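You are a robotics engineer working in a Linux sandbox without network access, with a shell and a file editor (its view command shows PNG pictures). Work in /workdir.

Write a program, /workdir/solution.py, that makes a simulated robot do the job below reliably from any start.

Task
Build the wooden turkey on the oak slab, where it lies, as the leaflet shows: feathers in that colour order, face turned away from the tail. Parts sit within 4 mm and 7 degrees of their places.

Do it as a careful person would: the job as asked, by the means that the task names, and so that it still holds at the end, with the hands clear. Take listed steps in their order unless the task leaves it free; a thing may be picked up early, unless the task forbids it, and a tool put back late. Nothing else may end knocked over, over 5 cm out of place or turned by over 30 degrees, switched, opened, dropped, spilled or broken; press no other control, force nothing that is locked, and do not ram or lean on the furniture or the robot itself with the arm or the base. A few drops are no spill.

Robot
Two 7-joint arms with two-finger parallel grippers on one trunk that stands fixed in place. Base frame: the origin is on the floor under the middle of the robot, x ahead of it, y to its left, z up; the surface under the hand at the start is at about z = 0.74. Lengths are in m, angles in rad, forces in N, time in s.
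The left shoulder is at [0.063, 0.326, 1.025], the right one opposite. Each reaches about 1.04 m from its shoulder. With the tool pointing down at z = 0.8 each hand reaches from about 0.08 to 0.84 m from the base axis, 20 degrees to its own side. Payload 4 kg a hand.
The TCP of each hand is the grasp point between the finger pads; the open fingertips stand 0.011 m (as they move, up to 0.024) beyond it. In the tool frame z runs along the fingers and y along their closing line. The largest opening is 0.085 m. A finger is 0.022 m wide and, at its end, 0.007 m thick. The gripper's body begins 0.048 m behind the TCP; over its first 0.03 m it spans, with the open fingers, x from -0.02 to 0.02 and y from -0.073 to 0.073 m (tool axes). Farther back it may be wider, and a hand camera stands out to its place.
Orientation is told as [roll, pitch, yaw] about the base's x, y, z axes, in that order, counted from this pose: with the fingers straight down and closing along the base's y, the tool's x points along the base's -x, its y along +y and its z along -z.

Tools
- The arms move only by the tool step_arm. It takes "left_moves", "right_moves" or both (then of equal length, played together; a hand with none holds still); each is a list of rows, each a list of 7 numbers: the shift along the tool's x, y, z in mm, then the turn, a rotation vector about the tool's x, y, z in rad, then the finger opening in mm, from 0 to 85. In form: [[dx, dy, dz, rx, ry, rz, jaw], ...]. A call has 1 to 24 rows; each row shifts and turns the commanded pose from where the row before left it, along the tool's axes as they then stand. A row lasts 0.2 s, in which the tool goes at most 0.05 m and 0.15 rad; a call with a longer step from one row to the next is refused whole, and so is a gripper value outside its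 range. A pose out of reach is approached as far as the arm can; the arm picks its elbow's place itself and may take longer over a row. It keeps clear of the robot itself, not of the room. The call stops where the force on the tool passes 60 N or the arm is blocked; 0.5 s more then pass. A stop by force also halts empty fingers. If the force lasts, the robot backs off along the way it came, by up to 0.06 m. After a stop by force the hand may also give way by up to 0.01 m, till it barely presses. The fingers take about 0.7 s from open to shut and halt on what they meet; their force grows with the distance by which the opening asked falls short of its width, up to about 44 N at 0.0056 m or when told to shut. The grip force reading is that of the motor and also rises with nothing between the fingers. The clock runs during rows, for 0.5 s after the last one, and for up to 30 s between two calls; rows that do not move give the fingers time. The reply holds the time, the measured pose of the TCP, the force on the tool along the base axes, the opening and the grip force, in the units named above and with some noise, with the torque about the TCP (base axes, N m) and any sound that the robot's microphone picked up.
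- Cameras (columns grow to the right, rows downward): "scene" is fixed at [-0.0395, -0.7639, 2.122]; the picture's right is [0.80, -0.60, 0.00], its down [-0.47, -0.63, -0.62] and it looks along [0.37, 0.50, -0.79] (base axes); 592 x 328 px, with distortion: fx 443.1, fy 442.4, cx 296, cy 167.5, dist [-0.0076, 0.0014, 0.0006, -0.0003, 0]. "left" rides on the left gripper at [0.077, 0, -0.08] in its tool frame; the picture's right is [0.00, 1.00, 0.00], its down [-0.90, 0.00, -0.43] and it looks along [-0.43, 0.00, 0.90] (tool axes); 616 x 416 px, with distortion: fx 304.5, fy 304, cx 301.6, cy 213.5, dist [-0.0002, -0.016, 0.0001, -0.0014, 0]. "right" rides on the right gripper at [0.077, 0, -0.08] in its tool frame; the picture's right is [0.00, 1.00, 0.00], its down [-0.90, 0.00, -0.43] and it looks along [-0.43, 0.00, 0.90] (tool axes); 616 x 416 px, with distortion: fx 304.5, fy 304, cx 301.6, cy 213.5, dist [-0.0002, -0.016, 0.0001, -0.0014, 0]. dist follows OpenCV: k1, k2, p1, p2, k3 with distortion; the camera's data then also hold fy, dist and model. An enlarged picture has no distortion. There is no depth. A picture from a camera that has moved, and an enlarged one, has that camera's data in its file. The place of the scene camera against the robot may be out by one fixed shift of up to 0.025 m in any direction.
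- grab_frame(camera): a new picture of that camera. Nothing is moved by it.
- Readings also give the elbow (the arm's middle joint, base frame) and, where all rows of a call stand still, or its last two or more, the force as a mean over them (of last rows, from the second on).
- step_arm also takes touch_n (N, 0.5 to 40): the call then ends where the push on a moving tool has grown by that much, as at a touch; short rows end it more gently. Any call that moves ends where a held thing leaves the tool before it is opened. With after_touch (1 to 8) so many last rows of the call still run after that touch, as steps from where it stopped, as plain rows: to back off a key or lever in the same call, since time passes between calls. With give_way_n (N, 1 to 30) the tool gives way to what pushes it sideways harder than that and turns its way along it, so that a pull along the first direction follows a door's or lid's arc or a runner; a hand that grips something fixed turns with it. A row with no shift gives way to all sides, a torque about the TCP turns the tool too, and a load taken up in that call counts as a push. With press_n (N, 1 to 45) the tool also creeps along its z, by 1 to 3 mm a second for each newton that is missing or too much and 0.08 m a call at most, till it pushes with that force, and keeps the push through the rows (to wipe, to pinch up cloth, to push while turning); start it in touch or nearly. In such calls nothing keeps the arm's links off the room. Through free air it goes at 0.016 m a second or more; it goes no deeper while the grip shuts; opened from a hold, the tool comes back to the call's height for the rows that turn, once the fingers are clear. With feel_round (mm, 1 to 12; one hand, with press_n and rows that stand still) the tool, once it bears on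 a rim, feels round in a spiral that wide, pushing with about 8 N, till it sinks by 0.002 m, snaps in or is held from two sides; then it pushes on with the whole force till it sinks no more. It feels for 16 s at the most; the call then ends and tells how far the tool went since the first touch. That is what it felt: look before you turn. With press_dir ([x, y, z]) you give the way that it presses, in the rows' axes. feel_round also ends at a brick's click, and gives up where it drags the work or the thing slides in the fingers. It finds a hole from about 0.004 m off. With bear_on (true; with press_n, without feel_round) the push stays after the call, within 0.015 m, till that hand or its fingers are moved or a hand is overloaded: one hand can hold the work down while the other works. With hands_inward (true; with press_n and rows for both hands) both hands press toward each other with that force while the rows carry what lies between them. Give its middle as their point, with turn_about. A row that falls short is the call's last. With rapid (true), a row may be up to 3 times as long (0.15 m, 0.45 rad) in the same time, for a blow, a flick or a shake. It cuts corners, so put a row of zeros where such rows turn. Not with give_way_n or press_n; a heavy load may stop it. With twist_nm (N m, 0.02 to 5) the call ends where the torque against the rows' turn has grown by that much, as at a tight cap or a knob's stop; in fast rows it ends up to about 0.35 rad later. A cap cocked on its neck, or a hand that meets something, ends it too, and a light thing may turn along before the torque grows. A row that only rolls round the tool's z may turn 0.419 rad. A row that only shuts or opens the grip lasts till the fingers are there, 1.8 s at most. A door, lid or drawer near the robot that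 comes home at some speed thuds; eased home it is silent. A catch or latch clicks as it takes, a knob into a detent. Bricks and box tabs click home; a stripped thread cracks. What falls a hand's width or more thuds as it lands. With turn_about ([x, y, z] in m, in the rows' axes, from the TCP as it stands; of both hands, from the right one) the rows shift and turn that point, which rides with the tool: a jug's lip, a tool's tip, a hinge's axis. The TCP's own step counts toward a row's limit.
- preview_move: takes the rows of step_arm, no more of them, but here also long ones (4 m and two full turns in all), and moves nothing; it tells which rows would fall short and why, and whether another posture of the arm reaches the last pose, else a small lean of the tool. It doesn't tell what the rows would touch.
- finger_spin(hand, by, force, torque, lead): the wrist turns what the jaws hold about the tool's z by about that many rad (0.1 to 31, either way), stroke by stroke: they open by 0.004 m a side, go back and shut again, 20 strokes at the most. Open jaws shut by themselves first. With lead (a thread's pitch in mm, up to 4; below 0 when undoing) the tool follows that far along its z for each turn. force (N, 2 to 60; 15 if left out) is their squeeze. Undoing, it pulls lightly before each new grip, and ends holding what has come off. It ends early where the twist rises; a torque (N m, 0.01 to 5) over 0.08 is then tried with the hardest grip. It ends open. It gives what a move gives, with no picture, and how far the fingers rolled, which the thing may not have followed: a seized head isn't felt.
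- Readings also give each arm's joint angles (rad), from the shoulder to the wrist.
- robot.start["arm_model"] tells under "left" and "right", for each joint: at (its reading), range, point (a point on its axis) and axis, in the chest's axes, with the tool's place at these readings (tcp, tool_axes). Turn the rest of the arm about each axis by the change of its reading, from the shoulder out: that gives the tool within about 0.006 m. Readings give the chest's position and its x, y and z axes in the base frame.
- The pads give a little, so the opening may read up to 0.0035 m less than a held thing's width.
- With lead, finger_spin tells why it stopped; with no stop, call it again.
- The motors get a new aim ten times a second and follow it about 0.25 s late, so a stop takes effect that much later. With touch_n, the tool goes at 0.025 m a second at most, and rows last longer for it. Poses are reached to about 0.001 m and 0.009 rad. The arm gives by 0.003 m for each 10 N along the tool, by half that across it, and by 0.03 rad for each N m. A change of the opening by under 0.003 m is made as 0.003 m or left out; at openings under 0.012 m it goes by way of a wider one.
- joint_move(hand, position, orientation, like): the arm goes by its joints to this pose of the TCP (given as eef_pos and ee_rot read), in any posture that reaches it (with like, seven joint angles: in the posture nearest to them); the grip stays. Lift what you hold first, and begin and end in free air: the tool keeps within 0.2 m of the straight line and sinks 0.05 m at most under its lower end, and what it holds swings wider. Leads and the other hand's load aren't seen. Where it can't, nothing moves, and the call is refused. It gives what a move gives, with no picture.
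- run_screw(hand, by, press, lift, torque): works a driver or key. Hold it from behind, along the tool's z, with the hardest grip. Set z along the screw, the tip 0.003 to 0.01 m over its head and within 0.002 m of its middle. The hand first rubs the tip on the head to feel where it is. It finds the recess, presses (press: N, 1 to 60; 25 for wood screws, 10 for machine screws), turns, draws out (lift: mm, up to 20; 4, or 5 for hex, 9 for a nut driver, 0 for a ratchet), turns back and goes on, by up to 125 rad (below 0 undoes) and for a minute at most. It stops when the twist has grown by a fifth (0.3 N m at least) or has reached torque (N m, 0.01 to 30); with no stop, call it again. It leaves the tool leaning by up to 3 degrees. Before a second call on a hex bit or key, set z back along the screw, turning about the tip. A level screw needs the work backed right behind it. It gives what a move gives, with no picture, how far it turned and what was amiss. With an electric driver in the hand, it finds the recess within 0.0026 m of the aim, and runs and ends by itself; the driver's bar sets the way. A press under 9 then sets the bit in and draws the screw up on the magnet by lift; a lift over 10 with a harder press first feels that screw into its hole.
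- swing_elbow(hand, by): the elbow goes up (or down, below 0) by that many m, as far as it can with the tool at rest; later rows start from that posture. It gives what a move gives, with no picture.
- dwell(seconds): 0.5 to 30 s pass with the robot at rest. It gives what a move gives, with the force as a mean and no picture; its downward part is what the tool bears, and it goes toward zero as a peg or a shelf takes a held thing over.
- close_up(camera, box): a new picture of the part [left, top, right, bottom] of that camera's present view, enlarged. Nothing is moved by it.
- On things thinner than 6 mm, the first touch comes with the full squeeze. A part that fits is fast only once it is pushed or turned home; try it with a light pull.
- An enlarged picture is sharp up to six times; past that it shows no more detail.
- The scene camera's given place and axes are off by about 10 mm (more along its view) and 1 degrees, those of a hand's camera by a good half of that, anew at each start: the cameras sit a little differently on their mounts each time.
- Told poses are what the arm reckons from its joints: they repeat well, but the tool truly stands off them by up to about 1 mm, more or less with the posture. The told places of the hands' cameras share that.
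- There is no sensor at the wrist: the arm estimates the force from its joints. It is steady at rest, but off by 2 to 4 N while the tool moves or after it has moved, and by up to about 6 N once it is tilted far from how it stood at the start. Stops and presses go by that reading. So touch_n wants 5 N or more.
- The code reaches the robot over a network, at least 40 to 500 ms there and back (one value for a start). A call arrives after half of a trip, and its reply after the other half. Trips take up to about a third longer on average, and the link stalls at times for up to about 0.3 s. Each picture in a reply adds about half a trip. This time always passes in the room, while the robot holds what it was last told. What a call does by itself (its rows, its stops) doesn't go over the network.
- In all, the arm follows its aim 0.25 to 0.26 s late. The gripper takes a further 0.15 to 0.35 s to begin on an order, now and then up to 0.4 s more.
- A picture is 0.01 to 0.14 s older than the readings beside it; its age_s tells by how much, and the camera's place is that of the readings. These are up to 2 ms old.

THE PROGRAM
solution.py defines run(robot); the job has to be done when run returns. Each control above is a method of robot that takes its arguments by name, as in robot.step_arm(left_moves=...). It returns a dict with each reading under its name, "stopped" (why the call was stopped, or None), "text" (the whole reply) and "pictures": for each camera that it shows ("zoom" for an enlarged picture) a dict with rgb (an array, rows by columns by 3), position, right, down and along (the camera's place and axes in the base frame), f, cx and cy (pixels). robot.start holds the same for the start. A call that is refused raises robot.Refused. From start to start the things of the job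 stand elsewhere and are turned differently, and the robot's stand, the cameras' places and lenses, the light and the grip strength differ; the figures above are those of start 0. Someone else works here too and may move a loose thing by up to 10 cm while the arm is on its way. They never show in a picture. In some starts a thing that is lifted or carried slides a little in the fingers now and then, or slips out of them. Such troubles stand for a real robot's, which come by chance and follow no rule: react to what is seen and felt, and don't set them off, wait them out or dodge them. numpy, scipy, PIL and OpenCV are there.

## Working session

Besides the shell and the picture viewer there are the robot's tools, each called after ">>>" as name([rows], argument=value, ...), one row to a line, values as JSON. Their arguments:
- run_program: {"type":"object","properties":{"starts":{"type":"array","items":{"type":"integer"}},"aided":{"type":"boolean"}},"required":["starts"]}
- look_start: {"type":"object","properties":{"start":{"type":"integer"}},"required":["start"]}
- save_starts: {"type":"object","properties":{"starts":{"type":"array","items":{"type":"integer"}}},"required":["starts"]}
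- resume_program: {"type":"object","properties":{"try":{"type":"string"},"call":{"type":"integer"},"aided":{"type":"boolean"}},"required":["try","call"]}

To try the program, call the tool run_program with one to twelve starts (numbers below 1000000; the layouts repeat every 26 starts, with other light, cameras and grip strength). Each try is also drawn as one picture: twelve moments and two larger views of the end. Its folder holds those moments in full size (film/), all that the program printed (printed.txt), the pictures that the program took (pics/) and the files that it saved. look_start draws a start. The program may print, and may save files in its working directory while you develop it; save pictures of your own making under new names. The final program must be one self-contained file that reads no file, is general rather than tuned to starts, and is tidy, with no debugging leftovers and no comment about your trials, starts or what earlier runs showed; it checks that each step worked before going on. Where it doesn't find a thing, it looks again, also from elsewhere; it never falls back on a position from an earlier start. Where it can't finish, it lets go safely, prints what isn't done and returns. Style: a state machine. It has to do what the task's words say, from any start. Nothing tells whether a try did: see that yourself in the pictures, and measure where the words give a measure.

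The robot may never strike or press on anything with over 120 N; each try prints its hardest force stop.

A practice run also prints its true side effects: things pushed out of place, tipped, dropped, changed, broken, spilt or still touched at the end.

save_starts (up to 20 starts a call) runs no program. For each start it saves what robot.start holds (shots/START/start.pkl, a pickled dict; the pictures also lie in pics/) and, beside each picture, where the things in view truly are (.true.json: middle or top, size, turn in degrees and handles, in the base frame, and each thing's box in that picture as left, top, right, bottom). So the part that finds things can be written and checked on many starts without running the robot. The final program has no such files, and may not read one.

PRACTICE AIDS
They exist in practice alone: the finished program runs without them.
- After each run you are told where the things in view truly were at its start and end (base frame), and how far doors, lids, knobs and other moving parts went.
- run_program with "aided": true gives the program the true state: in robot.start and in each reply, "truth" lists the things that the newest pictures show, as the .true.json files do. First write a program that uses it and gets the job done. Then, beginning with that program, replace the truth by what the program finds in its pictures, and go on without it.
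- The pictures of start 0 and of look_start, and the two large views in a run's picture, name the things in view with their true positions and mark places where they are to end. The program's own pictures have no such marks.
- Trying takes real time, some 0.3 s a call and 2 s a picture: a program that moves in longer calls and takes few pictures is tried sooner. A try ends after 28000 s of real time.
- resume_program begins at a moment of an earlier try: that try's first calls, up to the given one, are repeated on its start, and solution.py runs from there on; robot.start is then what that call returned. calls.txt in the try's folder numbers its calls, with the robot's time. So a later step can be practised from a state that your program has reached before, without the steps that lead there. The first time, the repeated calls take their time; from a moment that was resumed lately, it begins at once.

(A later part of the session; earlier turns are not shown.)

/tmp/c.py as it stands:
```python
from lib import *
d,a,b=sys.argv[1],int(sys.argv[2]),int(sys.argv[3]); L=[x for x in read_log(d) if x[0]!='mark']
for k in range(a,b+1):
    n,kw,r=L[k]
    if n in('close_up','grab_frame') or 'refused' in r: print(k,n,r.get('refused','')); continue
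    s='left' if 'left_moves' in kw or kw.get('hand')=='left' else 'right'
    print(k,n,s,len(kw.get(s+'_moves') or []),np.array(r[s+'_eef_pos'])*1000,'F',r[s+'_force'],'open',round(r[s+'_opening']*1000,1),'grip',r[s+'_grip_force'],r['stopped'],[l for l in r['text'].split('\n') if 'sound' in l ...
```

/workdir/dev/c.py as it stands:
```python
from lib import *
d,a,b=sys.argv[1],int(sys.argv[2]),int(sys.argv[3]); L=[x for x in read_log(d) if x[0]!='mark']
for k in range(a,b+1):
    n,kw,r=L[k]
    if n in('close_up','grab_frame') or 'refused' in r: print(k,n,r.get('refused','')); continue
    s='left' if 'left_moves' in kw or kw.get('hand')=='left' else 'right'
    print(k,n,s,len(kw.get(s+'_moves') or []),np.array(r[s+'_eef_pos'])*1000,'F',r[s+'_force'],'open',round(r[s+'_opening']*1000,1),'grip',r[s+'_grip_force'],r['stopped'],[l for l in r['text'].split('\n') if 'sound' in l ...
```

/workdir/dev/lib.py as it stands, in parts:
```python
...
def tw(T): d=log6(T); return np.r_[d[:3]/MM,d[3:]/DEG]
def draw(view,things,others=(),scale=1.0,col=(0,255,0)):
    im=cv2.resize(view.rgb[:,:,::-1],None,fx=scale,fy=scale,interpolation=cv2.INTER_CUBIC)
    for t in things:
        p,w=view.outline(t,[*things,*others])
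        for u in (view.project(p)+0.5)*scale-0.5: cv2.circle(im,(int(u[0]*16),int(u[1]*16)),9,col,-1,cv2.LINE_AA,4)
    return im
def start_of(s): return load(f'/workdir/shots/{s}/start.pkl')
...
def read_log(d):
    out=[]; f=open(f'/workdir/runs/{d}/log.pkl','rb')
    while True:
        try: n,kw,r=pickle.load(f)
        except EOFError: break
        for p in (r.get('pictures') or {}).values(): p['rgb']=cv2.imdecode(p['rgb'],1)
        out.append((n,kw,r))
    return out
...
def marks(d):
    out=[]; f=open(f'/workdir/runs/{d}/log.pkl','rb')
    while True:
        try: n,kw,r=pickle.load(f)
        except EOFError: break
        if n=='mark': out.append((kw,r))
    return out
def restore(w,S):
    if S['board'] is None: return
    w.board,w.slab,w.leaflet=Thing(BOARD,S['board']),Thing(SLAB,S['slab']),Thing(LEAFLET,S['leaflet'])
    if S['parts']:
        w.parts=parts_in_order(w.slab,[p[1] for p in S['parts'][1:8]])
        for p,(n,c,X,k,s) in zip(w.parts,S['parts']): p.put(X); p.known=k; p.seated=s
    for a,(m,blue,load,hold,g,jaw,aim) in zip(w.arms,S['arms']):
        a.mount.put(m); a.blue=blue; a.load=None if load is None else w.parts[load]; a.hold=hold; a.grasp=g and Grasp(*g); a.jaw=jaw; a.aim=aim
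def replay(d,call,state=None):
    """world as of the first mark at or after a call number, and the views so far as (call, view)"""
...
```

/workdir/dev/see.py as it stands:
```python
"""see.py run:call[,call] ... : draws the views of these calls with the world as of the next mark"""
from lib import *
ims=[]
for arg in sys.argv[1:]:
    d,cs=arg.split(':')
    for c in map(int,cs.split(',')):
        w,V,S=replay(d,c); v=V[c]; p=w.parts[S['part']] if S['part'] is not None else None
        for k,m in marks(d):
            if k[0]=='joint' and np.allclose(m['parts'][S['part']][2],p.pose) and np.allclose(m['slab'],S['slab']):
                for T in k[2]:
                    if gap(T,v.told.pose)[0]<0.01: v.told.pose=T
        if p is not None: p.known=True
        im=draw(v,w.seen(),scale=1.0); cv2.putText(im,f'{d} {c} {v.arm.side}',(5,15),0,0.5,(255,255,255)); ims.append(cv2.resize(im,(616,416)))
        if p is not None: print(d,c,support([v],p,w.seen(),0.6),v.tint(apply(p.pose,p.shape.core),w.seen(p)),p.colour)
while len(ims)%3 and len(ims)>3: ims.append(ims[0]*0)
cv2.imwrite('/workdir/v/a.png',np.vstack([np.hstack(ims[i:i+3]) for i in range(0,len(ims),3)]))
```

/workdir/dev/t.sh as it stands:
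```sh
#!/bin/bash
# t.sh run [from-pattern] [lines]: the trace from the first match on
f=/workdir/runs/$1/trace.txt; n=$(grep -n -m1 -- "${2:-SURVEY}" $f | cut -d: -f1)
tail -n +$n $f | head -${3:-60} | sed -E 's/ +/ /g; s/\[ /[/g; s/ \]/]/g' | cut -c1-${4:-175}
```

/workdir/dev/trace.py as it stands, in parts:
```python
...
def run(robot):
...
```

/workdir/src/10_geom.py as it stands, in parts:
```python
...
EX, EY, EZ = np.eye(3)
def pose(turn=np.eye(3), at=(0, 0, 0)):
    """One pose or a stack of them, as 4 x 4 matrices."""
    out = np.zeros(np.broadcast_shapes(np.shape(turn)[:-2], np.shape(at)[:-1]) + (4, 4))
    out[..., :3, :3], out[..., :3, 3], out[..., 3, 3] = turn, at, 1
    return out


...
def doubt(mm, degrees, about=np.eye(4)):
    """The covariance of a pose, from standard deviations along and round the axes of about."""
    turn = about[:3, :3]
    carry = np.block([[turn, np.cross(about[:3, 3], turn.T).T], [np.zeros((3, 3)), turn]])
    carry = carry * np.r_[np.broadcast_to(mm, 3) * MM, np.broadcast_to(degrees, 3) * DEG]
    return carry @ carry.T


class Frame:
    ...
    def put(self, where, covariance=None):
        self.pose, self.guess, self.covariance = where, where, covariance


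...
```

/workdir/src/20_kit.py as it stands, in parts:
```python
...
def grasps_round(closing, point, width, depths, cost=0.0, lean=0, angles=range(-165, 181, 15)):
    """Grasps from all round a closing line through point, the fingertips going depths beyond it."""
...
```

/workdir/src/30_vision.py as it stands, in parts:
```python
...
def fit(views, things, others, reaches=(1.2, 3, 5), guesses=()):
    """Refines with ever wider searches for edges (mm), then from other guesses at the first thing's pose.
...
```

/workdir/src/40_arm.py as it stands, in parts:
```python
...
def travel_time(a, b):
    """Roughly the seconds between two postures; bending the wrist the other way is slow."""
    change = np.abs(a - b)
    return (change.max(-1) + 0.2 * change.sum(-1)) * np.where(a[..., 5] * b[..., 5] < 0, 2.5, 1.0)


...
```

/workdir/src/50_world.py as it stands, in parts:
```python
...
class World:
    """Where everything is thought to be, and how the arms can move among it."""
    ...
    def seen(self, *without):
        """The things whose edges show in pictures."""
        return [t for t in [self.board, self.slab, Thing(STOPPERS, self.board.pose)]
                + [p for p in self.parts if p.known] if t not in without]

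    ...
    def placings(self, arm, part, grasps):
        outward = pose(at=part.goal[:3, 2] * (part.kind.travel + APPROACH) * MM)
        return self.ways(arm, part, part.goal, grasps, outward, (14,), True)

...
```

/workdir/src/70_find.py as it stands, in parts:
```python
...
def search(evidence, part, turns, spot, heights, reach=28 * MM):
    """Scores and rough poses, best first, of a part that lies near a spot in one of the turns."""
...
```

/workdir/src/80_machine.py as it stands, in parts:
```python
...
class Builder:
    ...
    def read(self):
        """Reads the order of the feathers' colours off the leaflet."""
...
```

```bash
cd /workdir && cat src/40_arm.py; cat dev/sim.py; grep -h -A3 "PICK body" runs/01[34]*/trace.txt | grep take | sed -E 's/ +/ /g; s/\[ /[/g; s/ \]/]/g' | cut -c1-100
```

```text
# ---------------------------------------------------------------- the arms

TOOL_DOWN = np.diag([-1.0, 1.0, -1.0])
JOINT_SPARE = np.array([0.15, 0.15, 0.15, 0.14, 0.15, 0.12, 0.15])
LINK_RADIUS, ELBOW_ROOM = 52 * MM, 150 * MM
LINKS = [Shape([turned([(LINK_RADIUS / MM, -50), (LINK_RADIUS / MM, length + 50)], count=10)]) for length in (421, 314)]


class Chain:
    """An arm's kinematics, for many postures at once."""

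    def __init__(self, start, side):
        model = start["arm_model"][side]
        chest = pose(np.array(start["chest axes"]).T, start["chest position"])
        self.zero, self.limits = np.array(model["at"]), np.array(model["range"])
        self.points = apply(chest, np.array(model["point"]))
        self.axes = unit(np.array(model["axis"])) @ chest[:3, :3].T
        self.tool = chest @ pose(np.array(model["tool_axes"]).T, model["tcp"])
        self.wrist = apply(inv(self.tool), self.points[5])
        self.shoulder = np.r_[self.points[0, :2], self.points[1, 2]]
        self.upper, self.fore = (np.linalg.norm(self.points[i + 2] - self.points[i]) for i in (1, 3))

    def forward(self, joints):
        """The tool's poses and the joints' points and axes."""
        carry, points, axes = np.eye(4), [], []
        for i, (point, axis) in enumerate(zip(self.points, self.axes)):
            turn = Rotation.from_rotvec(np.outer(joints[:, i] - self.zero[i], axis)).as_matrix()
            carry = carry @ pose(turn, point - turn @ point)
            points.append(carry[:, :3, :3] @ point + carry[:, :3, 3])
            axes.append(carry[:, :3, :3] @ axis)
        return carry @ self.tool, np.stack(points, 1), np.stack(axes, 1)

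    def solve(self, tools):
        """The two postures, elbow up and wrist bent either way, for each tool pose; and their strain.

        The strain grows near the joints' limits and is infinite where the pose cannot be had.
        """
        flat = tools.reshape(-1, 4, 4)
        wrists = flat[:, :3, :3] @ self.wrist + flat[:, :3, 3]
        aim, joints, miss = wrists - self.shoulder, np.zeros((len(flat), 7)), 0
        for _ in range(4):
            aim = aim + miss
            bend = ((aim ** 2).sum(1) - self.upper ** 2 - self.fore ** 2) / (2 * self.upper * self.fore)
            bend = np.arccos(np.clip(bend, -1, 1))
            joints[:, 0], joints[:, 3] = np.arctan2(aim[:, 1], aim[:, 0]) * np.sign(self.axes[0, 2]), bend
            joints[:, 1] = (np.arctan2(np.hypot(aim[:, 0], aim[:, 1]), aim[:, 2])
                            - np.arctan2(self.fore * np.sin(bend), self.upper + self.fore * np.cos(bend)))
            straight, points, axes = self.forward(joints)
            miss = wrists - points[:, 5]
        basis = np.stack([np.cross(axes[:, 5], axes[:, 4]), axes[:, 5], axes[:, 4]], -1)
        turn = basis.swapaxes(1, 2) @ flat[:, :3, :3] @ straight[:, :3, :3].swapaxes(1, 2) @ basis
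        cramped = np.maximum(ELBOW_ROOM - TRUNK.distance(points[:, 3], 1.0), 0) / (10 * MM)
        joints[:, 4] = np.arctan2(turn[:, 1, 2], turn[:, 0, 2])
        joints[:, 5] = np.arccos(np.clip(turn[:, 2, 2], -1, 1))
        joints[:, 6] = np.arctan2(turn[:, 2, 1], -turn[:, 2, 0]) * np.sign((axes[:, 4] * axes[:, 6]).sum(1))
        joints = np.stack([joints, joints * (1, 1, 1, 1, 1, -1, 1) + (0, 0, 0, 0, np.pi, 0, np.pi)], 1)
        joints = (joints + np.pi) % (2 * np.pi) - np.pi
        spare = np.minimum(joints - self.limits[:, 0], self.limits[:, 1] - joints) - JOINT_SPARE
        strain = (3 * np.maximum(0.25 - spare, 0)).sum(-1) + 8 * np.maximum(0.4 - np.abs(joints[..., 5]), 0)
        strain += cramped[:, None]
        strain[(spare.min(-1) < 0) | (np.linalg.norm(miss, axis=1) > 2 * MM)[:, None]] = np.inf
        return joints.reshape(tools.shape[:-2] + (2, 7)), strain.reshape(tools.shape[:-2] + (2,))

    def follow(self, paths, start):
        """For each path of tool poses: the postures along it that suit an arm now at start, and their cost."""
        joints, strain = self.solve(paths)
        cost = strain.max(1) + travel_time(start, joints[:, 0])
        cost[np.abs(joints - joints[:, :1]).max((1, 3)) > 1.2] = np.inf
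        return joints[np.arange(len(paths)), :, cost.argmin(1)], cost.min(1)


def travel_time(a, b):
    """Roughly the seconds between two postures; bending the wrist the other way is slow."""
    change = np.abs(a - b)
    return (change.max(-1) + 0.2 * change.sum(-1)) * np.where(a[..., 5] * b[..., 5] < 0, 2.5, 1.0)


def camera_pose(picture):
    axes = np.column_stack([picture["right"], picture["down"], picture["along"]])
    return pose(Rotation.from_matrix(axes).as_matrix(), picture["position"])


class Arm:
    """An arm's readings, the pose and opening that it was last told, and what it holds."""

    def __init__(self, start, side):
        self.side, self.chain = side, Chain(start, side)
        self.sign = np.sign(self.chain.shoulder[1])
        self.read(start)
        self.aim, self.jaw = self.pose, 85.0
        self.picture = start["pictures"][side]
        self.lens = inv(self.pose) @ camera_pose(self.picture)
        self.mount = Frame(np.eye(4))
        self.blue = np.zeros(3)
        self.load = self.hold = self.grasp = self.other = None

    def read(self, reply):
        turn = Rotation.from_euler("xyz", reply[f"{self.side}_ee_rot"]).as_matrix() @ TOOL_DOWN
        self.pose = pose(turn, reply[f"{self.side}_eef_pos"])
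        self.joints = np.array(reply[f"{self.side}_joint angles"])
        self.opening = reply[f"{self.side}_opening"] / MM
        self.force = np.array(reply[f"{self.side}_force"])

    @property
    def camera(self):
        return self.pose @ self.lens @ self.mount.pose

    def things(self, joints=None, tool=None, opening=None):
        """The hand and the two long links as they stand now, or as they would at the given posture."""
        if joints is None:
            joints, tool, opening = self.joints, self.pose, self.opening
        points = self.chain.forward(joints[None])[1][0, 1::2]
        return [Thing(hand(opening).shape, tool)] + [Thing(shape, pose(at=a) @ facing(b - a))
                                                     for shape, a, b in zip(LINKS, points, points[1:])]


"""dry run of the machine on the kinematic stand-in with perfect perception"""
import lib,sys
from fake import *
lib.refine=lambda *a,**k:None; lib.support=lambda *a,**k:(0.9,100); lib.fits_colour=lambda *a:True
lib.View=lambda p,told,*a:type('V',(),dict(told=told))
def dry(d,verbose=1,edit=None,only=None):
    s=int(d.split('start')[1]); S=[m for k,m in marks(d) if m['parts'] and all(p[3] for p in m['parts'])][0]; R=Fake(start_of(s%26)); b=Builder(R); w=b.world; restore(w,S)
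    for a in w.arms: a.aim=a.pose; a.jaw=85.
    if edit: edit(w)
    take=b.take
    def tk(way,tool): R.arms[way.arm.side].width=way.grasp.width; take(way,tool); log.append(f"{way.arm.side[0].upper()}w{way.grasp.width}z{way.grasp.tool[2,3]/MM:.0f}c{way.grasp.cost:.1f}t{np.degrees(np.arccos(min(1,-tool[2,2]))):.0f}")
    b.take=tk; st=State.CHOOSE; log=[]; t0=time.time(); last=None; tl=0
    def flush():
        if log and verbose: print(f'  {last.name}:',*log,f'{R.t-tl:.0f}s')
    while st not in(State.DONE,State.INSPECT):
        try:
            if st is State.INSERT: a=b.holder; b.rig.move(a,[b.tool_for(-b.part.kind.travel)]); st=State.RELEASE; log.append(f"-> t{np.degrees(np.arccos(min(1,-a.pose[2,2]))):.0f} watch{unit(b.part.pose[:3,3]-a.other.camera[:3,3]).round(1)}")
            if st is State.PICK and only and not any(k in b.part.name for k in only): b.part.pose=b.part.goal; b.part.seated=True; st=State.CHOOSE
            st=getattr(b,st.name.lower())()
        except Trouble as e:
            log.append(f'TROUBLE {st.name} {e}'); b.part.pose=b.part.goal; b.part.seated=b.part.known=True
            for a in w.arms: a.load=None; R.arms[a.side].width=0
            st=State.CHOOSE
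        if b.part is not last: flush(); log=[]; last=b.part; tl=R.t
        if len(log)>8: log.append('LOOP'); flush(); return
    print(d,'sim',round(R.t),'joint moves',R.jm,'cpu',round(time.time()-t0))
if __name__=='__main__':
    for d in sys.argv[1].split(','): dry(d,only=sys.argv[2].split(',') if len(sys.argv)>2 else None)
 take right w80 c0.0 at[-9. 0. 82.1] z[0. 0. -1.] dir [0. -0. -1.] corr [-1.32 0.31 -1.49 0.07 -0.04
 take right w80 c0.0 at[-9. 0. 82.1] z[0. 0. -1.] dir [0. -0. -1.] corr [-1.16 0.95 -0.69 -0.26 -0.1
 take left w80 c0.7 at[-9. -14.55 78.2] z[0. 0.5 -0.87] dir [0.31 0.39 -0.87] corr [2.24 -0.67 -0.41
 take left w80 c0.0 at[-9. 0. 82.1] z[0. 0. -1.] dir [0. -0. -1.] corr [3.02 -1.58 -0.33 -0.06 -2.92
 take left w80 c4.7 at[3.1 -13.5 76.38] z[-1. 0. -0.] dir [0.91 -0.41 -0.] corr [-0.46 2.51 -1.56 -1
 take right w80 c0.3 at[-9. 7.53 81.11] z[0. -0.26 -0.97] dir [-0.22 -0.14 -0.97] corr [0.23 0.36 -1
 take right w80 c1.0 at[-9. -20.58 73.58] z[0. 0.71 -0.71] dir [-0.08 -0.05 -1.] corr [-0.13 -0.26 -
 take right w83 c4.7 at[-1.89 -11. 72.05] z[1. 0. -0.] dir [-0.26 0.01 -0.96] corr [0.1 -0.29 -0.22 
 take right w83 c4.7 at[1.89 11. 72.05] z[-1. -0. -0.] dir [-0.24 -0.01 -0.97] corr [-0.21 0.77 -0.0
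 take right w83 c5.0 at[-1.89 -15.56 68.56] z[1. 0. -0.] dir [-0.2 -0.07 -0.98] corr [-0.68 -0.71 -0
 take right w83 c0.0 at[-9. 0. 75.89] z[0. 0. -1.] dir [0. -0. -1.] corr [-0.79 -0.44 -1.31 0.03 -0.
 take right w83 c0.7 at[-9. -11.45 72.83] z[0. 0.5 -0.87] dir [0.04 0.5 -0.87] corr [1.2 0.93 -0.44 
 take left w83 c4.3 at[1.89 -5.69 74.25] z[-1. 0. -0.] dir [-0.01 -0. -1.] corr [0.26 1.61 -1.38 -0.
 take left w83 c0.7 at[-9. -11.45 72.83] z[0. 0.5 -0.87] dir [0.31 0.39 -0.87] corr [1.67 -1.1 -0.65
 take left w83 c0.7 at[-9. 11.45 72.83] z[0. -0.5 -0.87] dir [0.33 0.38 -0.87] corr [-1.17 1.29 -2.1
 take right w36 c1.1 at[0. -40.21 63.77] z[0. 0.97 -0.26] dir [0.17 0.9 -0.4] corr [1.73 2.94 1.44 3
 take right w26 c4.0 at[-15.57 0. 4.] z[1. 0. -0.] dir [0. 0. -1.] corr [0.01 -0.25 -1.66 -0.03 0.29
 take right w83 c0.0 at[-9. 0. 75.89] z[0. 0. -1.] dir [0. 0. -1.] corr [0.21 0.88 -1.28 -0.19 0.06 
```

```bash
cd /workdir && cat > dev/bodyside.py <<'E'
from lib import *
for d in sys.argv[1:]:
    L=[(k,m) for k,m in marks(d) if k[0]=='PICK' and m['parts'][m['part']][0]=='body']
    w=World(start_of(int(d.split('start')[1])%26)); restore(w,L[0][1]); p=w.parts[8]
    print(d,w.board.pose[:3,3],tw(w.board.pose)[5].round(1))
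    for depth in (-4,-12,-18,-24):
        out=[]
        for ang in (70,75,78,81,84,87,90):
            gs=grasps_round(EX,(0,0,53),36,(depth,),angles=(-ang,ang))
            r=[]
            for a in w.arms:
                W=w.placings(a,p,gs); r.append(f'{W[0].cost-travel_time(a.joints,W[0].joints[2]):4.1f}' if W else '   -')
            out.append(f'{ang}:'+'/'.join(r))
        print('  ',depth,*out)
E
./py dev/bodyside.py 014_start4 014_start8 014_start26 014_start27 014_start43
```

```text
014_start4 [0.59 0.13 0.75] -0.0
   -4 70:   -/   - 75:   -/   - 78:   -/   - 81:   -/   - 84:   -/   - 87:   -/   - 90:   -/   -
   -12 70:   -/   - 75:   -/   - 78:   -/   - 81:   -/   - 84:   -/   - 87:   -/   - 90:   -/   -
   -18 70:   -/   - 75:   -/   - 78:   -/   - 81:   -/   - 84:   -/   - 87:   -/   - 90:   -/   -
   -24 70:   -/   - 75:   -/   - 78:   -/   - 81:   -/   - 84:   -/   - 87:   -/   - 90:   -/   -
014_start8 [ 0.59 -0.02  0.75] -0.1
   -4 70:   -/   - 75:   -/   - 78:   -/   - 81:   -/   - 84:   -/   - 87:   -/   - 90:   -/   -
   -12 70:   -/   - 75:   -/   - 78:   -/   - 81:   -/   - 84:   -/   - 87:   -/   - 90:   -/   -
   -18 70:   -/   - 75:   -/   - 78:   -/   - 81:   -/   - 84:   -/   - 87:   -/   - 90:   -/   -
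   -24 70:   -/   - 75:   -/   - 78:   -/   - 81:   -/   - 84:   -/   - 87:   -/   - 90:   -/   -
014_start26 [0.59 0.02 0.75] -0.0
   -4 70:   -/   - 75:   -/   - 78:   -/   - 81:   -/   - 84:   -/   - 87:   -/   - 90:   -/   -
   -12 70:   -/   - 75:   -/   - 78:   -/   - 81:   -/   - 84:   -/   - 87:   -/   - 90:   -/   -
   -18 70:   -/   - 75:   -/   - 78:   -/   - 81:   -/   - 84:   -/   - 87:   -/   - 90:   -/   -
   -24 70:   -/   - 75:   -/   - 78:   -/   - 81:   -/   - 84:   -/   - 87:   -/   - 90:   -/   -
014_start27 [ 0.59 -0.07  0.75] 0.0
   -4 70:   -/   - 75:   -/   - 78:   -/   - 81:   -/   - 84:   -/   - 87:   -/   - 90:   -/   -
   -12 70:   -/   - 75:   -/   - 78:   -/   - 81:   -/   - 84:   -/   - 87:   -/   - 90:   -/   -
   -18 70:   -/   - 75:   -/   - 78:   -/   - 81:   -/   - 84:   -/   - 87:   -/   - 90:   -/   -
   -24 70:   -/   - 75:   -/   - 78:   -/   - 81:   -/   - 84:   -/   - 87:   -/   - 90:   -/   -
014_start43 [0.59 0.02 0.75] 0.0
   -4 70:   -/   - 75:   -/   - 78:   -/   - 81:   -/   - 84:   -/   - 87:   -/   - 90:   -/   -
   -12 70:   -/   - 75:   -/   - 78:   -/   - 81:   -/   - 84:   -/   - 87:   -/   - 90:   -/   -
   -18 70:   -/   - 75:   -/   - 78:   -/   - 81:   -/   - 84:   -/   - 87:   -/   - 90:   -/   -
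   -24 70:   -/   - 75:   -/   - 78:   -/   - 81:   -/   - 84:   -/   - 87:   -/   - 90:   -/   -
```

```bash
cd /workdir && ./py dev/c.py 014_start4 309 318 2>&1 | cut -c1-200; dev/t.sh 014_start4 "RECOVER body" 32 150; ls runs/014_start4/pics | sed -n '1,400p' | awk -F_ '$1>335 && $1<372' | grep png | tr '\n' ' '
```

```text
309 step_arm left 24 [ 590.4 -132.3  925.4] F [0.6, 3.1, 2.5] open 85.1 grip 0.0 None []
310 step_arm left 2 [ 557.2 -125.   867.7] F [0.3, 3.1, 2.2] open 85.1 grip 0.0 None []
311 close_up 
312 step_arm left 2 [ 557.2 -118.1  855.2] F [0.0, 3.1, 2.6] open 85.1 grip 0.0 None []
313 step_arm left 8 [ 564.8 -103.9  825.1] F [-1.8, 2.8, 2.8] open 85.1 grip 0.1 None []
314 step_arm left 3 [ 566.6 -101.9  820.3] F [-1.2, 3.1, 2.3] open 85.1 grip 0.1 None []
315 step_arm left 1 [ 567.  -102.6  823.1] F [-2.0, 3.1, 6.6] open 81.5 grip 41.9 None []
316 step_arm left 5 [ 566.  -105.3  860. ] F [-2.3, 2.7, 11.0] open 0.0 grip 34.1 stopped in row 4 (left hand): the held thing left the tool; the commanded pose is now the measured one []
317 step_arm left 6 [ 560.9 -109.6  867.9] F [1.2, 3.4, 2.9] open 0.0 grip 33.2 stopped in row 3 (left hand): the held thing left the tool; the commanded pose is now the measured one []
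318 step_arm left 15 [ 569.5  167.5 1043.2] F [-1.1, -0.4, 0.8] open 0.0 grip 32.7 None []
[316|527s] RECOVER body
[317|529s] CHECK_BOARD body
[319|533s] CHOOSE body
[319|533s] LOCATE body
 identify 0.89
 examine body [585.17 -89.49 795.08] True [0.02 0.02 1.]
[324|542s] CHOOSE body
[324|542s] PICK body
 park right
 take left w83 c0.7 at[-9. 11.45 72.83] z[0. -0.5 -0.87] dir [0.33 0.38 -0.87] corr [-1.17 1.29 -2.13 1.07 1.17 -0.65] open 107
 opening 81.5 F [-0.4 3.2 6.3] err [1.03 -1.37 -1.71 0.31 0.33 -0.23]
[334|567s] DECIDE body
 hold True 0.88 moved(tool axes) [2.31 0.05 2.17 1.53 -2.43 0.23]
[335|567s] HAND_OVER body
 hold True 0.92 moved(tool axes) [-0.13 -0.78 -1.2 0.04 0.03 0.1]
 take right w36 c1.5 at[-0. -19.54 33.46] z[0. 0.71 0.71] dir [-0.29 0.92 -0.27] corr [-0.52 0.25 0.92 0.11 0.23 -0.1] open 56
 opening 36.0 F [2.2 -2.2 -1.4] err [-0.02 0.43 0.14 0.06 0.31 0.23]
[347|595s] DECIDE body
 hold True 0.95 moved(tool axes) [-0.49 0.13 -0.03 0.01 0.4 0.32]
[348|595s] HAND_OVER body
 hold True 0.92 moved(tool axes) [1.46 0.96 -1.29 -0.26 -0.53 -0.41]
 take left w83 c1.0 at[-9. 16.19 69.19] z[0. -0.71 -0.71] dir [-0.14 -0.98 0.14] corr [1.12 0.7 1.63 -0.68 0. 0.41] open 103
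 opening 82.3 F [-0.3 -1. 1.1] err [-0.04 -0.32 -0.71 -0.1 0.21 -0.1]
[358|612s] DECIDE body
 hold True 0.86 moved(tool axes) [-0.23 -0.19 -0.26 -0.06 -0.1 0.24]
[359|612s] CARRY body
 place left dir [-0.01 -0.71 -0.71] watch [0.5 0.79 -0.36]
[361|618s] AIM body
 joint[363] [0.82 0.89] tip [-0.73 -0.19 22.52] rot [0.41 0.25 0.03] part [-0.42 -0.35 -0.13 0.17 0.23 0.01] host [-0.11 -0.25 -0.78]
 joint[367] [0.85 0.9] tip [0.34 -0.22 9.24] rot [0.02 0.12 -0.] part [-0.24 -0.12 0.47 0.04 0.03 -0.01] host [-0.19 -0.04 0.33]
 joint[371] [0.85 0.9] tip [0.59 -0.76 4.75] rot [-0.45 -0.06 -0.02] part [-0.03 0.19 -0.29 -0.06 -0.04 0.01] host [0.04 0.15 -0.14]
[371|626s] INSERT body
339_zoom.png 340_zoom.png 344_zoom.png 345_zoom.png 352_zoom.png 361_left.png 363_right.png 364_zoom.png 366_zoom.png 371_zoom.png 
```

```bash
cd /workdir && for r in 013_start1 013_start12 014_start4 014_start26 014_start27 014_start28 014_start32 014_start43 014_start48; do echo == $r; awk '/PICK head/{f=1} /CARRY head/{f=0} f' runs/$r/trace.txt | grep -E "take|opening|hold|TROUBLE|examine" | sed -E 's/ +/ /g; s/\[ /[/g; s/ \]/]/g; s/moved\(tool axes\)//' | cut -c1-125 | head -12; done
```

```text
== 013_start1
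 take right w75 c10.9 at[17.71 6.53 35.57] z[-0.84 -0.52 0.13] dir [0.23 -0.02 -0.97] corr [-0.49 1.05 -0.81 0.44 -1.38 0.38]
 opening 74.5 F [-0.6 1.8 4.4] err [0.09 -0.33 -0.79 -0.07 -0.07 -0.01]
 TROUBLE PICK the head does not come free: stopped in row 3 (right hand): the held thing left the tool; the commanded pose is
 hold True 0.57  [5.8 2.07 -1.95 0.99 5.09 13.85]
 TROUBLE HAND_OVER the head slipped out of the right hand
 TROUBLE CHECK_BOARD the left arm stopped: stopped in row 7 (left hand): the arm was blocked (hand on the other arm); the com
== 013_start12
 take right w67 c12.1 at[17.63 -7.84 55.24] z[-0.96 0.23 -0.15] dir [-0.33 -0.1 -0.94] corr [-2.01 0.63 -1.11 -0.67 0.04 -0.4
 opening 66.5 F [-2.1 0.6 -0.7] err [0.11 -0.28 -0.43 -0.18 -0.26 -0.31]
 hold True 0.93  [0.32 -0.1 1.49 0.24 -0.03 0.08]
 hold True 0.92  [1.04 0.14 -1.86 0.02 0.08 -0.08]
 take left w41 c1.7 at[-3.1 0. 66.97] z[0.26 0. -0.97] dir [0.1 -0.99 -0.05] corr [-1.94 0.89 0.62 -0.09 0.11 -0.23] open 61
 opening 40.5 F [-4.8 0.4 1.7] err [0.27 -0.16 -0.27 -0.27 -0.17 0.3]
 hold True 0.9  [0.14 0.02 0.28 0.08 -0.03 -0.11]
== 014_start4
 take left w18 c10.4 at[-6.94 -29.19 81.74] z[0.28 0.82 -0.5] dir [0.24 -0.33 -0.91] corr [1.85 0.21 -0.86 0.01 -0.16 0.29] o
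 opening 16.4 F [-1.3 -2.1 1.9] err [0.03 -0.51 -0.59 -0.03 -0.07 0.43]
 hold True 0.89  [0.54 2.62 1.87 5.19 1.09 -5.52]
 hold True 0.91  [1.57 0.29 -2.16 0.24 -1.72 -0.03]
 take right w6 c4.0 at[0. 18.12 8.] z[0. -1. -0.] dir [-0.21 0.77 -0.6] corr [-1.29 0.89 0.43 -0.11 1.73 0.45] open 26
 opening 5.9 F [-0.4 -1.7 -2.2] err [-0.57 0.27 -0.15 0.01 0.34 -0.27]
 hold True 0.95  [-0.63 -0.45 0.22 1.23 0.9 -1.06]
 hold True 0.95  [1.58 1.57 -0.38 -0.66 -1.16 0.74]
 take left w41 c1.5 at[0. 0. 67.38] z[0. 0. -1.] dir [0.2 -0.89 -0.41] corr [0.52 -2.23 0.93 -1.42 0.84 -0.68] open 61
 opening 40.3 F [-0.6 -1.6 2.7] err [0.57 -0.25 0.06 0.15 0.11 -0.23]
 hold True 0.92  [-0.75 -0.4 -0.04 -0.09 0.26 -0.49]
== 014_start26
 take right w25 c16.7 at[18.74 -8.83 16.81] z[-0.86 0.49 0.14] dir [0.33 -0. -0.94] corr [2.37 0.81 -0.83 -0.09 -0.57 -0.03] 
 opening 19.8 F [-2.5 3.3 3.3] err [0.48 -1.54 -2.09 0. 0.17 -0.06]
 hold False 0.32  [-0. -0. 0. 0. 0. 0.]
 hold True 0.52  [0.53 3. -9.55 -0.07 31.6 -2.82]
 hold True 0.58  [8.55 -3.16 -11.32 -9.37 -2.36 2.24]
 hold False 0.44  [0. 0. 0. 0. 0. 0.]
 TROUBLE HAND_OVER the head is not clearly seen in the hand
== 014_start27
 take right w42 c13.7 at[9.63 15.63 40.49] z[-0.55 -0.67 0.49] dir [0.55 0.32 -0.77] corr [-0.76 0.26 -0.51 -0.23 0.16 -0.12]
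 TROUBLE PICK the fingers shut to 22.4 mm on the head
 examine head [578.49 -346.8 764.95] True [0.04 0.97 0.23]
 take right w17 c8.3 at[-0.03 40.34 44.52] z[0.02 -0.89 0.45] dir [0.58 0.31 -0.75] corr [-2.2 1.88 0.65 1.42 -1.01 -1.1] ope
 opening 16.4 F [1.3 2.4 -0.9] err [-0.6 2.04 0.54 -0.09 0.09 0.18]
 hold True 0.93  [1.34 -0.35 -0.16 -0.9 0.2 -3.4]
 hold True 0.91  [1.22 0.83 -0.79 -0.14 -0.22 -0.05]
 take left w16 c0.2 at[0. 4.42 81.48] z[0. -0.26 -0.97] dir [0.28 -0.38 -0.88] corr [-1.31 0.69 3.04 -0.14 0.12 -0.36] open 3
 opening 16.1 F [-1.6 -0.8 0.9] err [-0.09 0.19 -0.77 -0.02 -0.09 -0.06]
 hold True 0.92  [-0.08 0.28 -0.2 0.21 0.1 -0.08]
== 014_start28
 take right w23 c13.4 at[24.63 -7.43 26.55] z[-0.93 0.23 -0.3] dir [0.05 0.01 -1.] corr [0.68 1.63 -1.8 2.42 -1.18 -0.86] ope
 opening 20.0 F [7. -0.8 2.1] err [-0.59 -4.99 -3.3 0.77 -0.36 -0.47]
 hold True 0.51  [8.09 -0.6 -0.37 -3.57 -11.53 3.11]
 hold True 0.76  [0.25 -5.28 0.47 -5.94 2.22 2.55]
 take left w41 c1.7 at[-3.1 0. 66.97] z[0.26 -0. -0.97] dir [-0.29 -0.79 -0.54] corr [1.56 0.01 -0.63 -3.34 -1.19 5.98] open 
 opening 40.8 F [0. 4.4 0.5] err [0.43 0.06 -0.21 0.18 0.04 -0.09]
 hold True 0.95  [-0.22 -2.31 0.17 -9.25 0. -2.37]
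== 014_start32
 take right w21 c11.5 at[24.68 -8.04 20.8] z[-0.92 0.35 0.17] dir [-0.06 0.4 -0.92] corr [1.57 -0.91 -1.09 0.59 -1.07 0.12] o
 TROUBLE PICK the fingers shut to 0.0 mm on the head
 TROUBLE LOCATE the arms cannot get out of each other's way
 examine head [651.11 -158.65 758.91] True [0.82 -0.54 0.2]
 take right w25 c10.9 at[16.84 -10.23 23.71] z[-0.82 0.54 -0.2] dir [-0. 0. -1.] corr [-0.09 -0.9 -0.98 0.18 0.24 0.06] open 
 opening 24.4 F [-0.2 -0.9 2.2] err [-0.17 -0.39 0.32 -0. 0.17 0.08]
 hold True 0.93  [0.34 -0.38 -0.16 -5.94 0.15 -3.84]
 hold True 0.94  [0.05 -1.9 -0.2 -0.13 -0.08 0.05]
 take left w41 c2.0 at[-4.65 0. 72.77] z[0.26 -0. -0.97] dir [-0.24 -0.79 -0.57] corr [-0.83 1.39 -0.51 -0.15 0.03 -0.15] ope
 opening 40.7 F [-0.5 -1.4 0.2] err [0.5 0.06 -1.28 0.42 -0.05 -0.13]
 hold True 0.93  [-0.59 -0.17 0.54 -0.11 0.3 0.15]
== 014_start43
 take right w43 c8.1 at[10.32 -4.55 63.19] z[-0.64 0.17 -0.75] dir [0.55 0.32 -0.77] corr [1.05 -0.92 -1.75 0.08 -0.1 0.14] o
 opening 41.7 F [-1.1 0.5 0.2] err [0.2 -0.28 -0.37 0.14 -0.08 0.08]
 hold True 0.93  [-0.86 0.84 1.26 0.21 0.65 -0.17]
 hold True 0.93  [1.83 -0.31 -1.31 -0.22 -0.51 0.04]
 take left w20 c4.3 at[-14.65 0. 13.54] z[0.87 0. 0.5] dir [0.11 -0.94 0.32] corr [-0.16 -1.04 1.41 0.21 0.77 -0.11] open 40
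 opening 19.9 F [0.4 -1.1 1.5] err [0.22 -0.2 -0.14 -0.32 0.15 -0.08]
 hold True 0.92  [0.28 -0.26 -0.29 -1.49 -0.07 0.46]
 hold True 0.9  [-0.12 0.23 1.99 0.24 -0.35 -0.15]
 take right w41 c1.5 at[0. 0. 67.38] z[0. 0. -1.] dir [-0.53 0.75 -0.4] corr [-2.16 -0.39 -1.02 -0.09 -0.4 0.1] open 61
 opening 40.9 F [-0.5 0.4 -0.4] err [0.03 0.1 -0.59 0.03 0.04 0.22]
 hold True 0.87  [-0.51 0.17 0.36 0.06 0.21 0.06]
== 014_start48
 take right w22 c11.8 at[24.56 7.95 32.2] z[-0.84 -0.3 -0.45] dir [-0.38 0.16 -0.91] corr [-0.24 0.86 -1.29 -0.2 0.18 0.32] o
 opening 21.3 F [-3.3 1. 4.6] err [-0.33 0.64 -1.58 -0.02 0.16 0.23]
 hold True 0.95  [1.2 5.72 2.39 8.48 0.14 -7.12]
 hold True 0.91  [-2. 0.74 -1.49 0.54 -0.23 -0.39]
 take left w41 c1.7 at[-3.1 0. 66.97] z[0.26 0. -0.97] dir [-0.07 -0.88 -0.46] corr [-1.26 0.84 1.85 -0.24 -0.09 -0.6] open 6
 opening 40.3 F [-0.8 -0.7 -0.6] err [0.07 -0.25 -0.08 -0.33 0.1 -0.26]
 hold True 0.91  [0.37 -0.22 0.01 -0.34 -0.27 -0.45]
```

```bash
cd /workdir && cat > dev/pickview.py <<'E'
"""pickview.py part run... : the last look before the first pick of a part, refitted, and the first look at the hold"""
from lib import *
ims=[]
for d in sys.argv[2:]:
    tr=open(f'/workdir/runs/{d}/trace.txt').read(); import re
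    c0=int(re.search(r'\[(\d+)\|\d+s\] PICK '+sys.argv[1],tr).group(1))
    L=[x for x in read_log(d) if x[0]!='mark']; cs=[k for k in range(c0+1,min(c0+30,len(L))) if L[k][0]=='close_up'][:2]
    for i,c in enumerate(cs):
        w,V,S=replay(d,c); v=V[c]; p=w.parts[S['part']]
        if i==0:
            w0,_,_=replay(d,c0,'PICK'); p.put(w0.parts[S['part']].pose,doubt(2,1.5,pose(at=p.shape.centre))); v.told.put(v.told.guess); print(d,fit([v],[p],w.seen(),(1.5,3)),p.pose[2,:3],p.centre)
        p.known=True; im=draw(v,w.seen()); cv2.putText(im,f'{d} {c}',(5,15),0,0.5,(255,255,255)); ims.append(cv2.resize(im,(480,324)))
while len(ims)%4: ims.append(ims[0]*0)
cv2.imwrite('/workdir/v/a.png',np.vstack([np.hstack(ims[i:i+4]) for i in range(0,len(ims),4)]))
E
./py dev/pickview.py head 014_start28 014_start26 014_start27 014_start32
```

```text
014_start28 [0.9336977569404478] [ 0.92 -0.28  0.29] [ 0.73 -0.09  0.76]
014_start26 [0.9620008069693156] [ 0.82 -0.54  0.19] [ 0.66 -0.14  0.76]
014_start27 [0.9310995936823364] [0.83 0.55 0.12] [ 0.57 -0.34  0.76]
014_start32 [0.9068500371460444] [ 0.82 -0.55  0.18] [ 0.65 -0.16  0.76]
```

View /workdir/v/a.png

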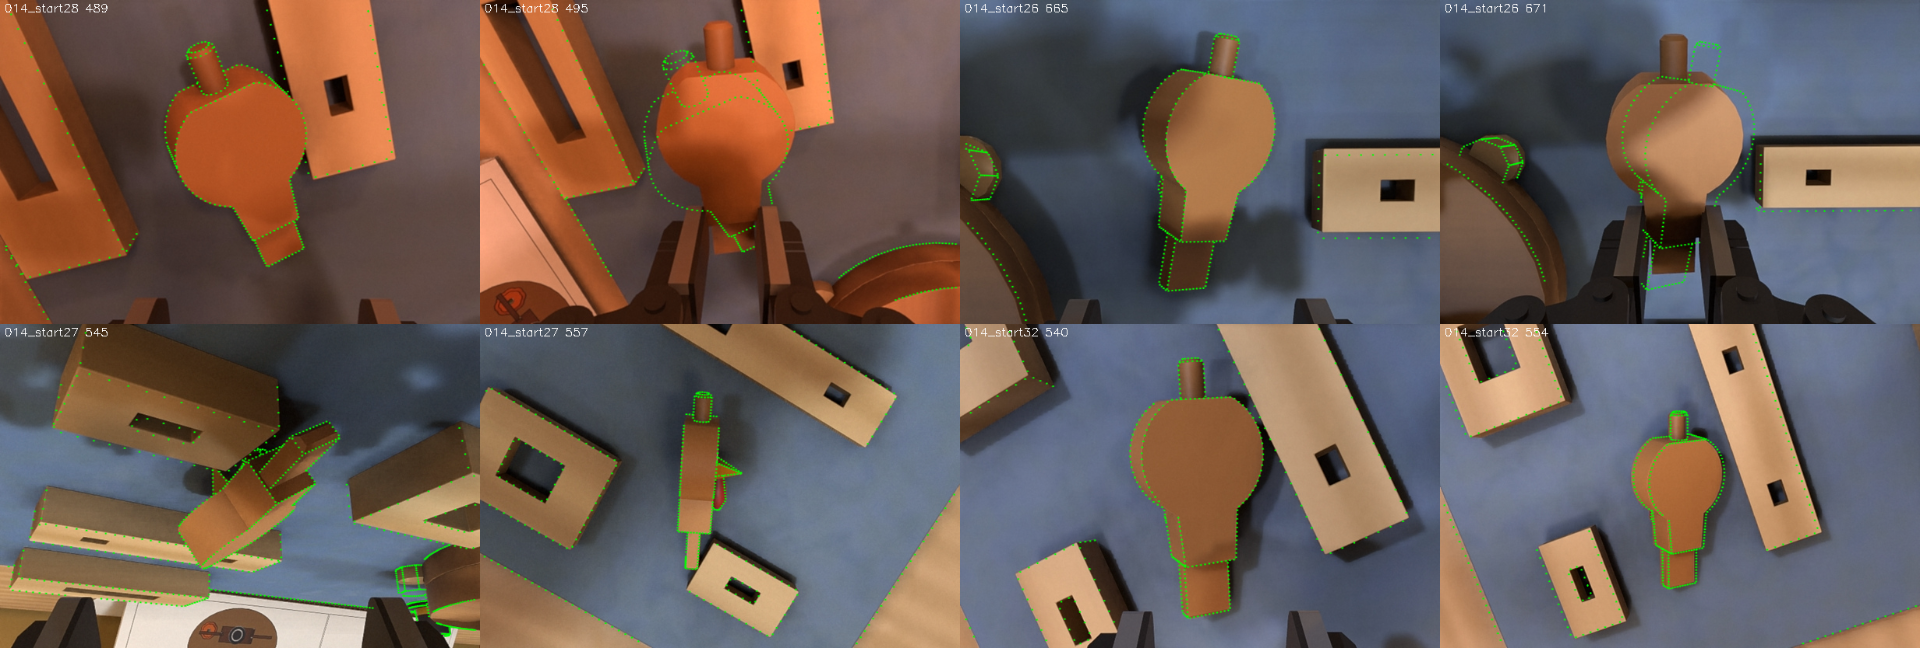

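```bash
cd /workdir/dev && python3 see.py 014_start4:618,619,624 014_start32:69 014_start26:585,599 2>&1 | cut -c1-120; cd ..; dev/t.sh 014_start26 "PICK wing" 70 150 | grep -v before | awk 'NR>14' | head -50
```

```text
014_start4 618 (0.9027251861937972, 164) [ 0.41  0.5  -1.66] hat
014_start4 619 (0.7633798454043339, 141) [ 0.35  0.33 -0.49] hat
014_start4 624 (0.7655952517825302, 198) [ 0.31  0.27 -0.42] hat
014_start32 69 (0.3348053376862745, 296) [0.45 0.55 0.15] tail
014_start26 585 (0.9316750618523684, 189) [ 0.68  0.63 -0.95] wing
014_start26 599 (0.8205434553476243, 64) [ 0.71  0.64 -1.05] wing
 joint[536] [0.91 0.85] tip [-0.59 0.14 6.08] rot [1.08 0.27 -0.83] part [-1.61 0.97 0.41 0.9 1.26 -0.68] host [-0.42 -0.31 0.42]
 joint[540] [0.92 0.84] tip [0.9 -0.55 9.11] rot [-0.51 -0.81 0.29] part [0.89 -0.56 0.65 -0.37 -0.76 0.26] host [0.32 -0.35 -0.]
 joint[544] [0.9 0.85] tip [-0.49 0.8 3.79] rot [0.45 0.57 -0.09] part [-0.43 1.01 0.02 0.54 0.71 0.11] host [-0.21 0.12 0.12]
[544|1010s] INSERT wing
 push 4.5 None tip [1.36 1.11 0.97] F [-1.46 2.35 9.67]
[549|1018s] AIM wing
 joint[551] [0.92 0.84] tip [2.32 0.01 6.54] rot [-0.32 -0.13 -0.03] part [0.49 -0.73 -0.22 -0.23 -0.24 -0.25] host [0.06 0.55 -0.14]
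 joint[555] [0.94 0.85] tip [-0.46 0.4 8.7] rot [0.06 -0.59 0.05] part [-0.13 0.15 -0.23 -0.26 -0.45 0.09] host [-0.51 0.24 -0.1]
 joint[559] [0.93 0.84] tip [-0.64 0.12 4.04] rot [-0.15 0.07 0.45] part [0. 0.11 -0.29 -0.13 -0.09 0.53] host [0.26 0.42 -0.36]
[559|1025s] INSERT wing
 push 4.5 None tip [2.53 1.47 1.03] F [-0.63 1.12 9.]
[564|1033s] AIM wing
 joint[566] [0.92 0.84] tip [1.96 0.81 5.71] rot [0.39 0.7 -0.53] part [-0.48 -0.18 0.28 0.36 0.54 -0.52] host [0.15 -0.32 0.31]
 joint[570] [0.93 0.84] tip [0.63 -0.15 9.1] rot [-0.3 -0.31 -0.02] part [0.59 -0.2 0.23 -0.18 -0.35 0.02] host [-0.05 0.11 -0.19]
 joint[574] [0.93 0.84] tip [-0.42 0.16 3.09] rot [-0.15 -0.69 0.11] part [-0.19 -0.07 -0.16 -0.16 -0.23 0.21] host [0.03 0.01 -0.15]
[574|1039s] INSERT wing
 push 4.5 None tip [0.39 0.65 1.2] F [-1.66 2.23 8.51]
[578|1045s] AIM wing
 joint[580] [0.92 0.83] tip [0.92 0.21 5.95] rot [-0.51 0.43 -0.08] part [0.48 -0.59 -0.57 -0.14 0.04 0.03] host [0.37 -0.02 0.07]
[580|1045s] INSERT wing
 push 4.5 None tip [1.13 1.68 0.76] F [-2.53 3.39 8.16]
[583|1050s] AIM wing
 joint[585] [0.9 0.84] tip [2.45 1.68 6.55] rot [-0.06 -0.34 -0.28] part [0.05 0.04 0.26 -0.27 -0.51 -0.37] host [-0.02 -0.07 0.08]
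 joint[589] [0.93 0.84] tip [-0.36 0.92 9.34] rot [0.58 0.3 0.49] part [-0.5 0.57 -0.02 0.28 0.44 0.37] host [-0.27 0.46 -0.02]
 joint[593] [0.93 0.86] tip [0.84 -0.58 4.43] rot [0.27 -0.16 0.09] part [0.29 0.7 -0.04 0.1 -0.06 0.05] host [0.09 0.03 0.24]
[593|1057s] INSERT wing
 push 4.5 None tip [1.39 1.08 0.64] F [-1.93 1.73 8.4]
 TROUBLE INSERT the wing does not go in
[597|1063s] RECOVER wing
[598|1066s] DECIDE wing
 hold True 0.8 moved(tool axes) [-19.65 -0.93 19.37 -2.7 13.93 -2.36]
[599|1066s] CARRY wing
 place right dir [0.07 0.88 -0.46] watch [0.81 -0.22 -0.55]
[600|1069s] AIM wing
 hold True 0.94 moved(tool axes) [24.25 2.86 -13.48 2.76 -13.72 2.64]
 joint[602] [0.92 0.87] tip [2.32 0.51 43.7] rot [13.96 -3.12 -1.01] part [1.97 0.5 20.75 13.75 -3.7 -1.28] host [0.18 1.27 0.16]
[603|1074s] DECIDE wing
 hold True 0.91 moved(tool axes) [0.28 -0.64 -1.3 -0.41 0.46 0.85]
[604|1074s] CARRY wing
 place right dir [0.03 0.76 -0.65] watch [0.81 -0.22 -0.55]
[605|1076s] AIM wing
 joint[607] [0.93 0.85] tip [-0.08 1.71 20.83] rot [1.25 -0.09 0.42] part [-0.11 1.26 -0.62 0.88 -0.02 0.54] host [-0.18 -1.15 -0.]
 joint[611] [0.94 0.85] tip [0.06 -0.8 8.99] rot [-0.38 -0.45 0.05] part [0.64 -0.71 0.06 -0.51 -0.56 0.12] host [0.03 0.24 -0.04]
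 joint[615] [0.93 0.85] tip [-1.43 -0.1 3.02] rot [0.11 0.89 0.08] part [-0.54 0.45 -0.27 0.4 0.39 0.08] host [-0.05 -0.01 0.17]
[615|1083s] INSERT wing
 push 4.5 None tip [-0.47 0. -4.31] F [0.91 1.18 -0.66]
 push 20.0 None tip [-0.26 0.24 -18.19] F [-0.08 3.23 3.26]
 joint[622] [0.94 0.85] tip [-0.48 0.63 -18.16] rot [0.46 -0.91 -0.16] part [0.11 0.45 0.2 0.16 0.09 0.09] host [-0.11 -0.16 0.11]
[622|1091s] RELEASE wing
```

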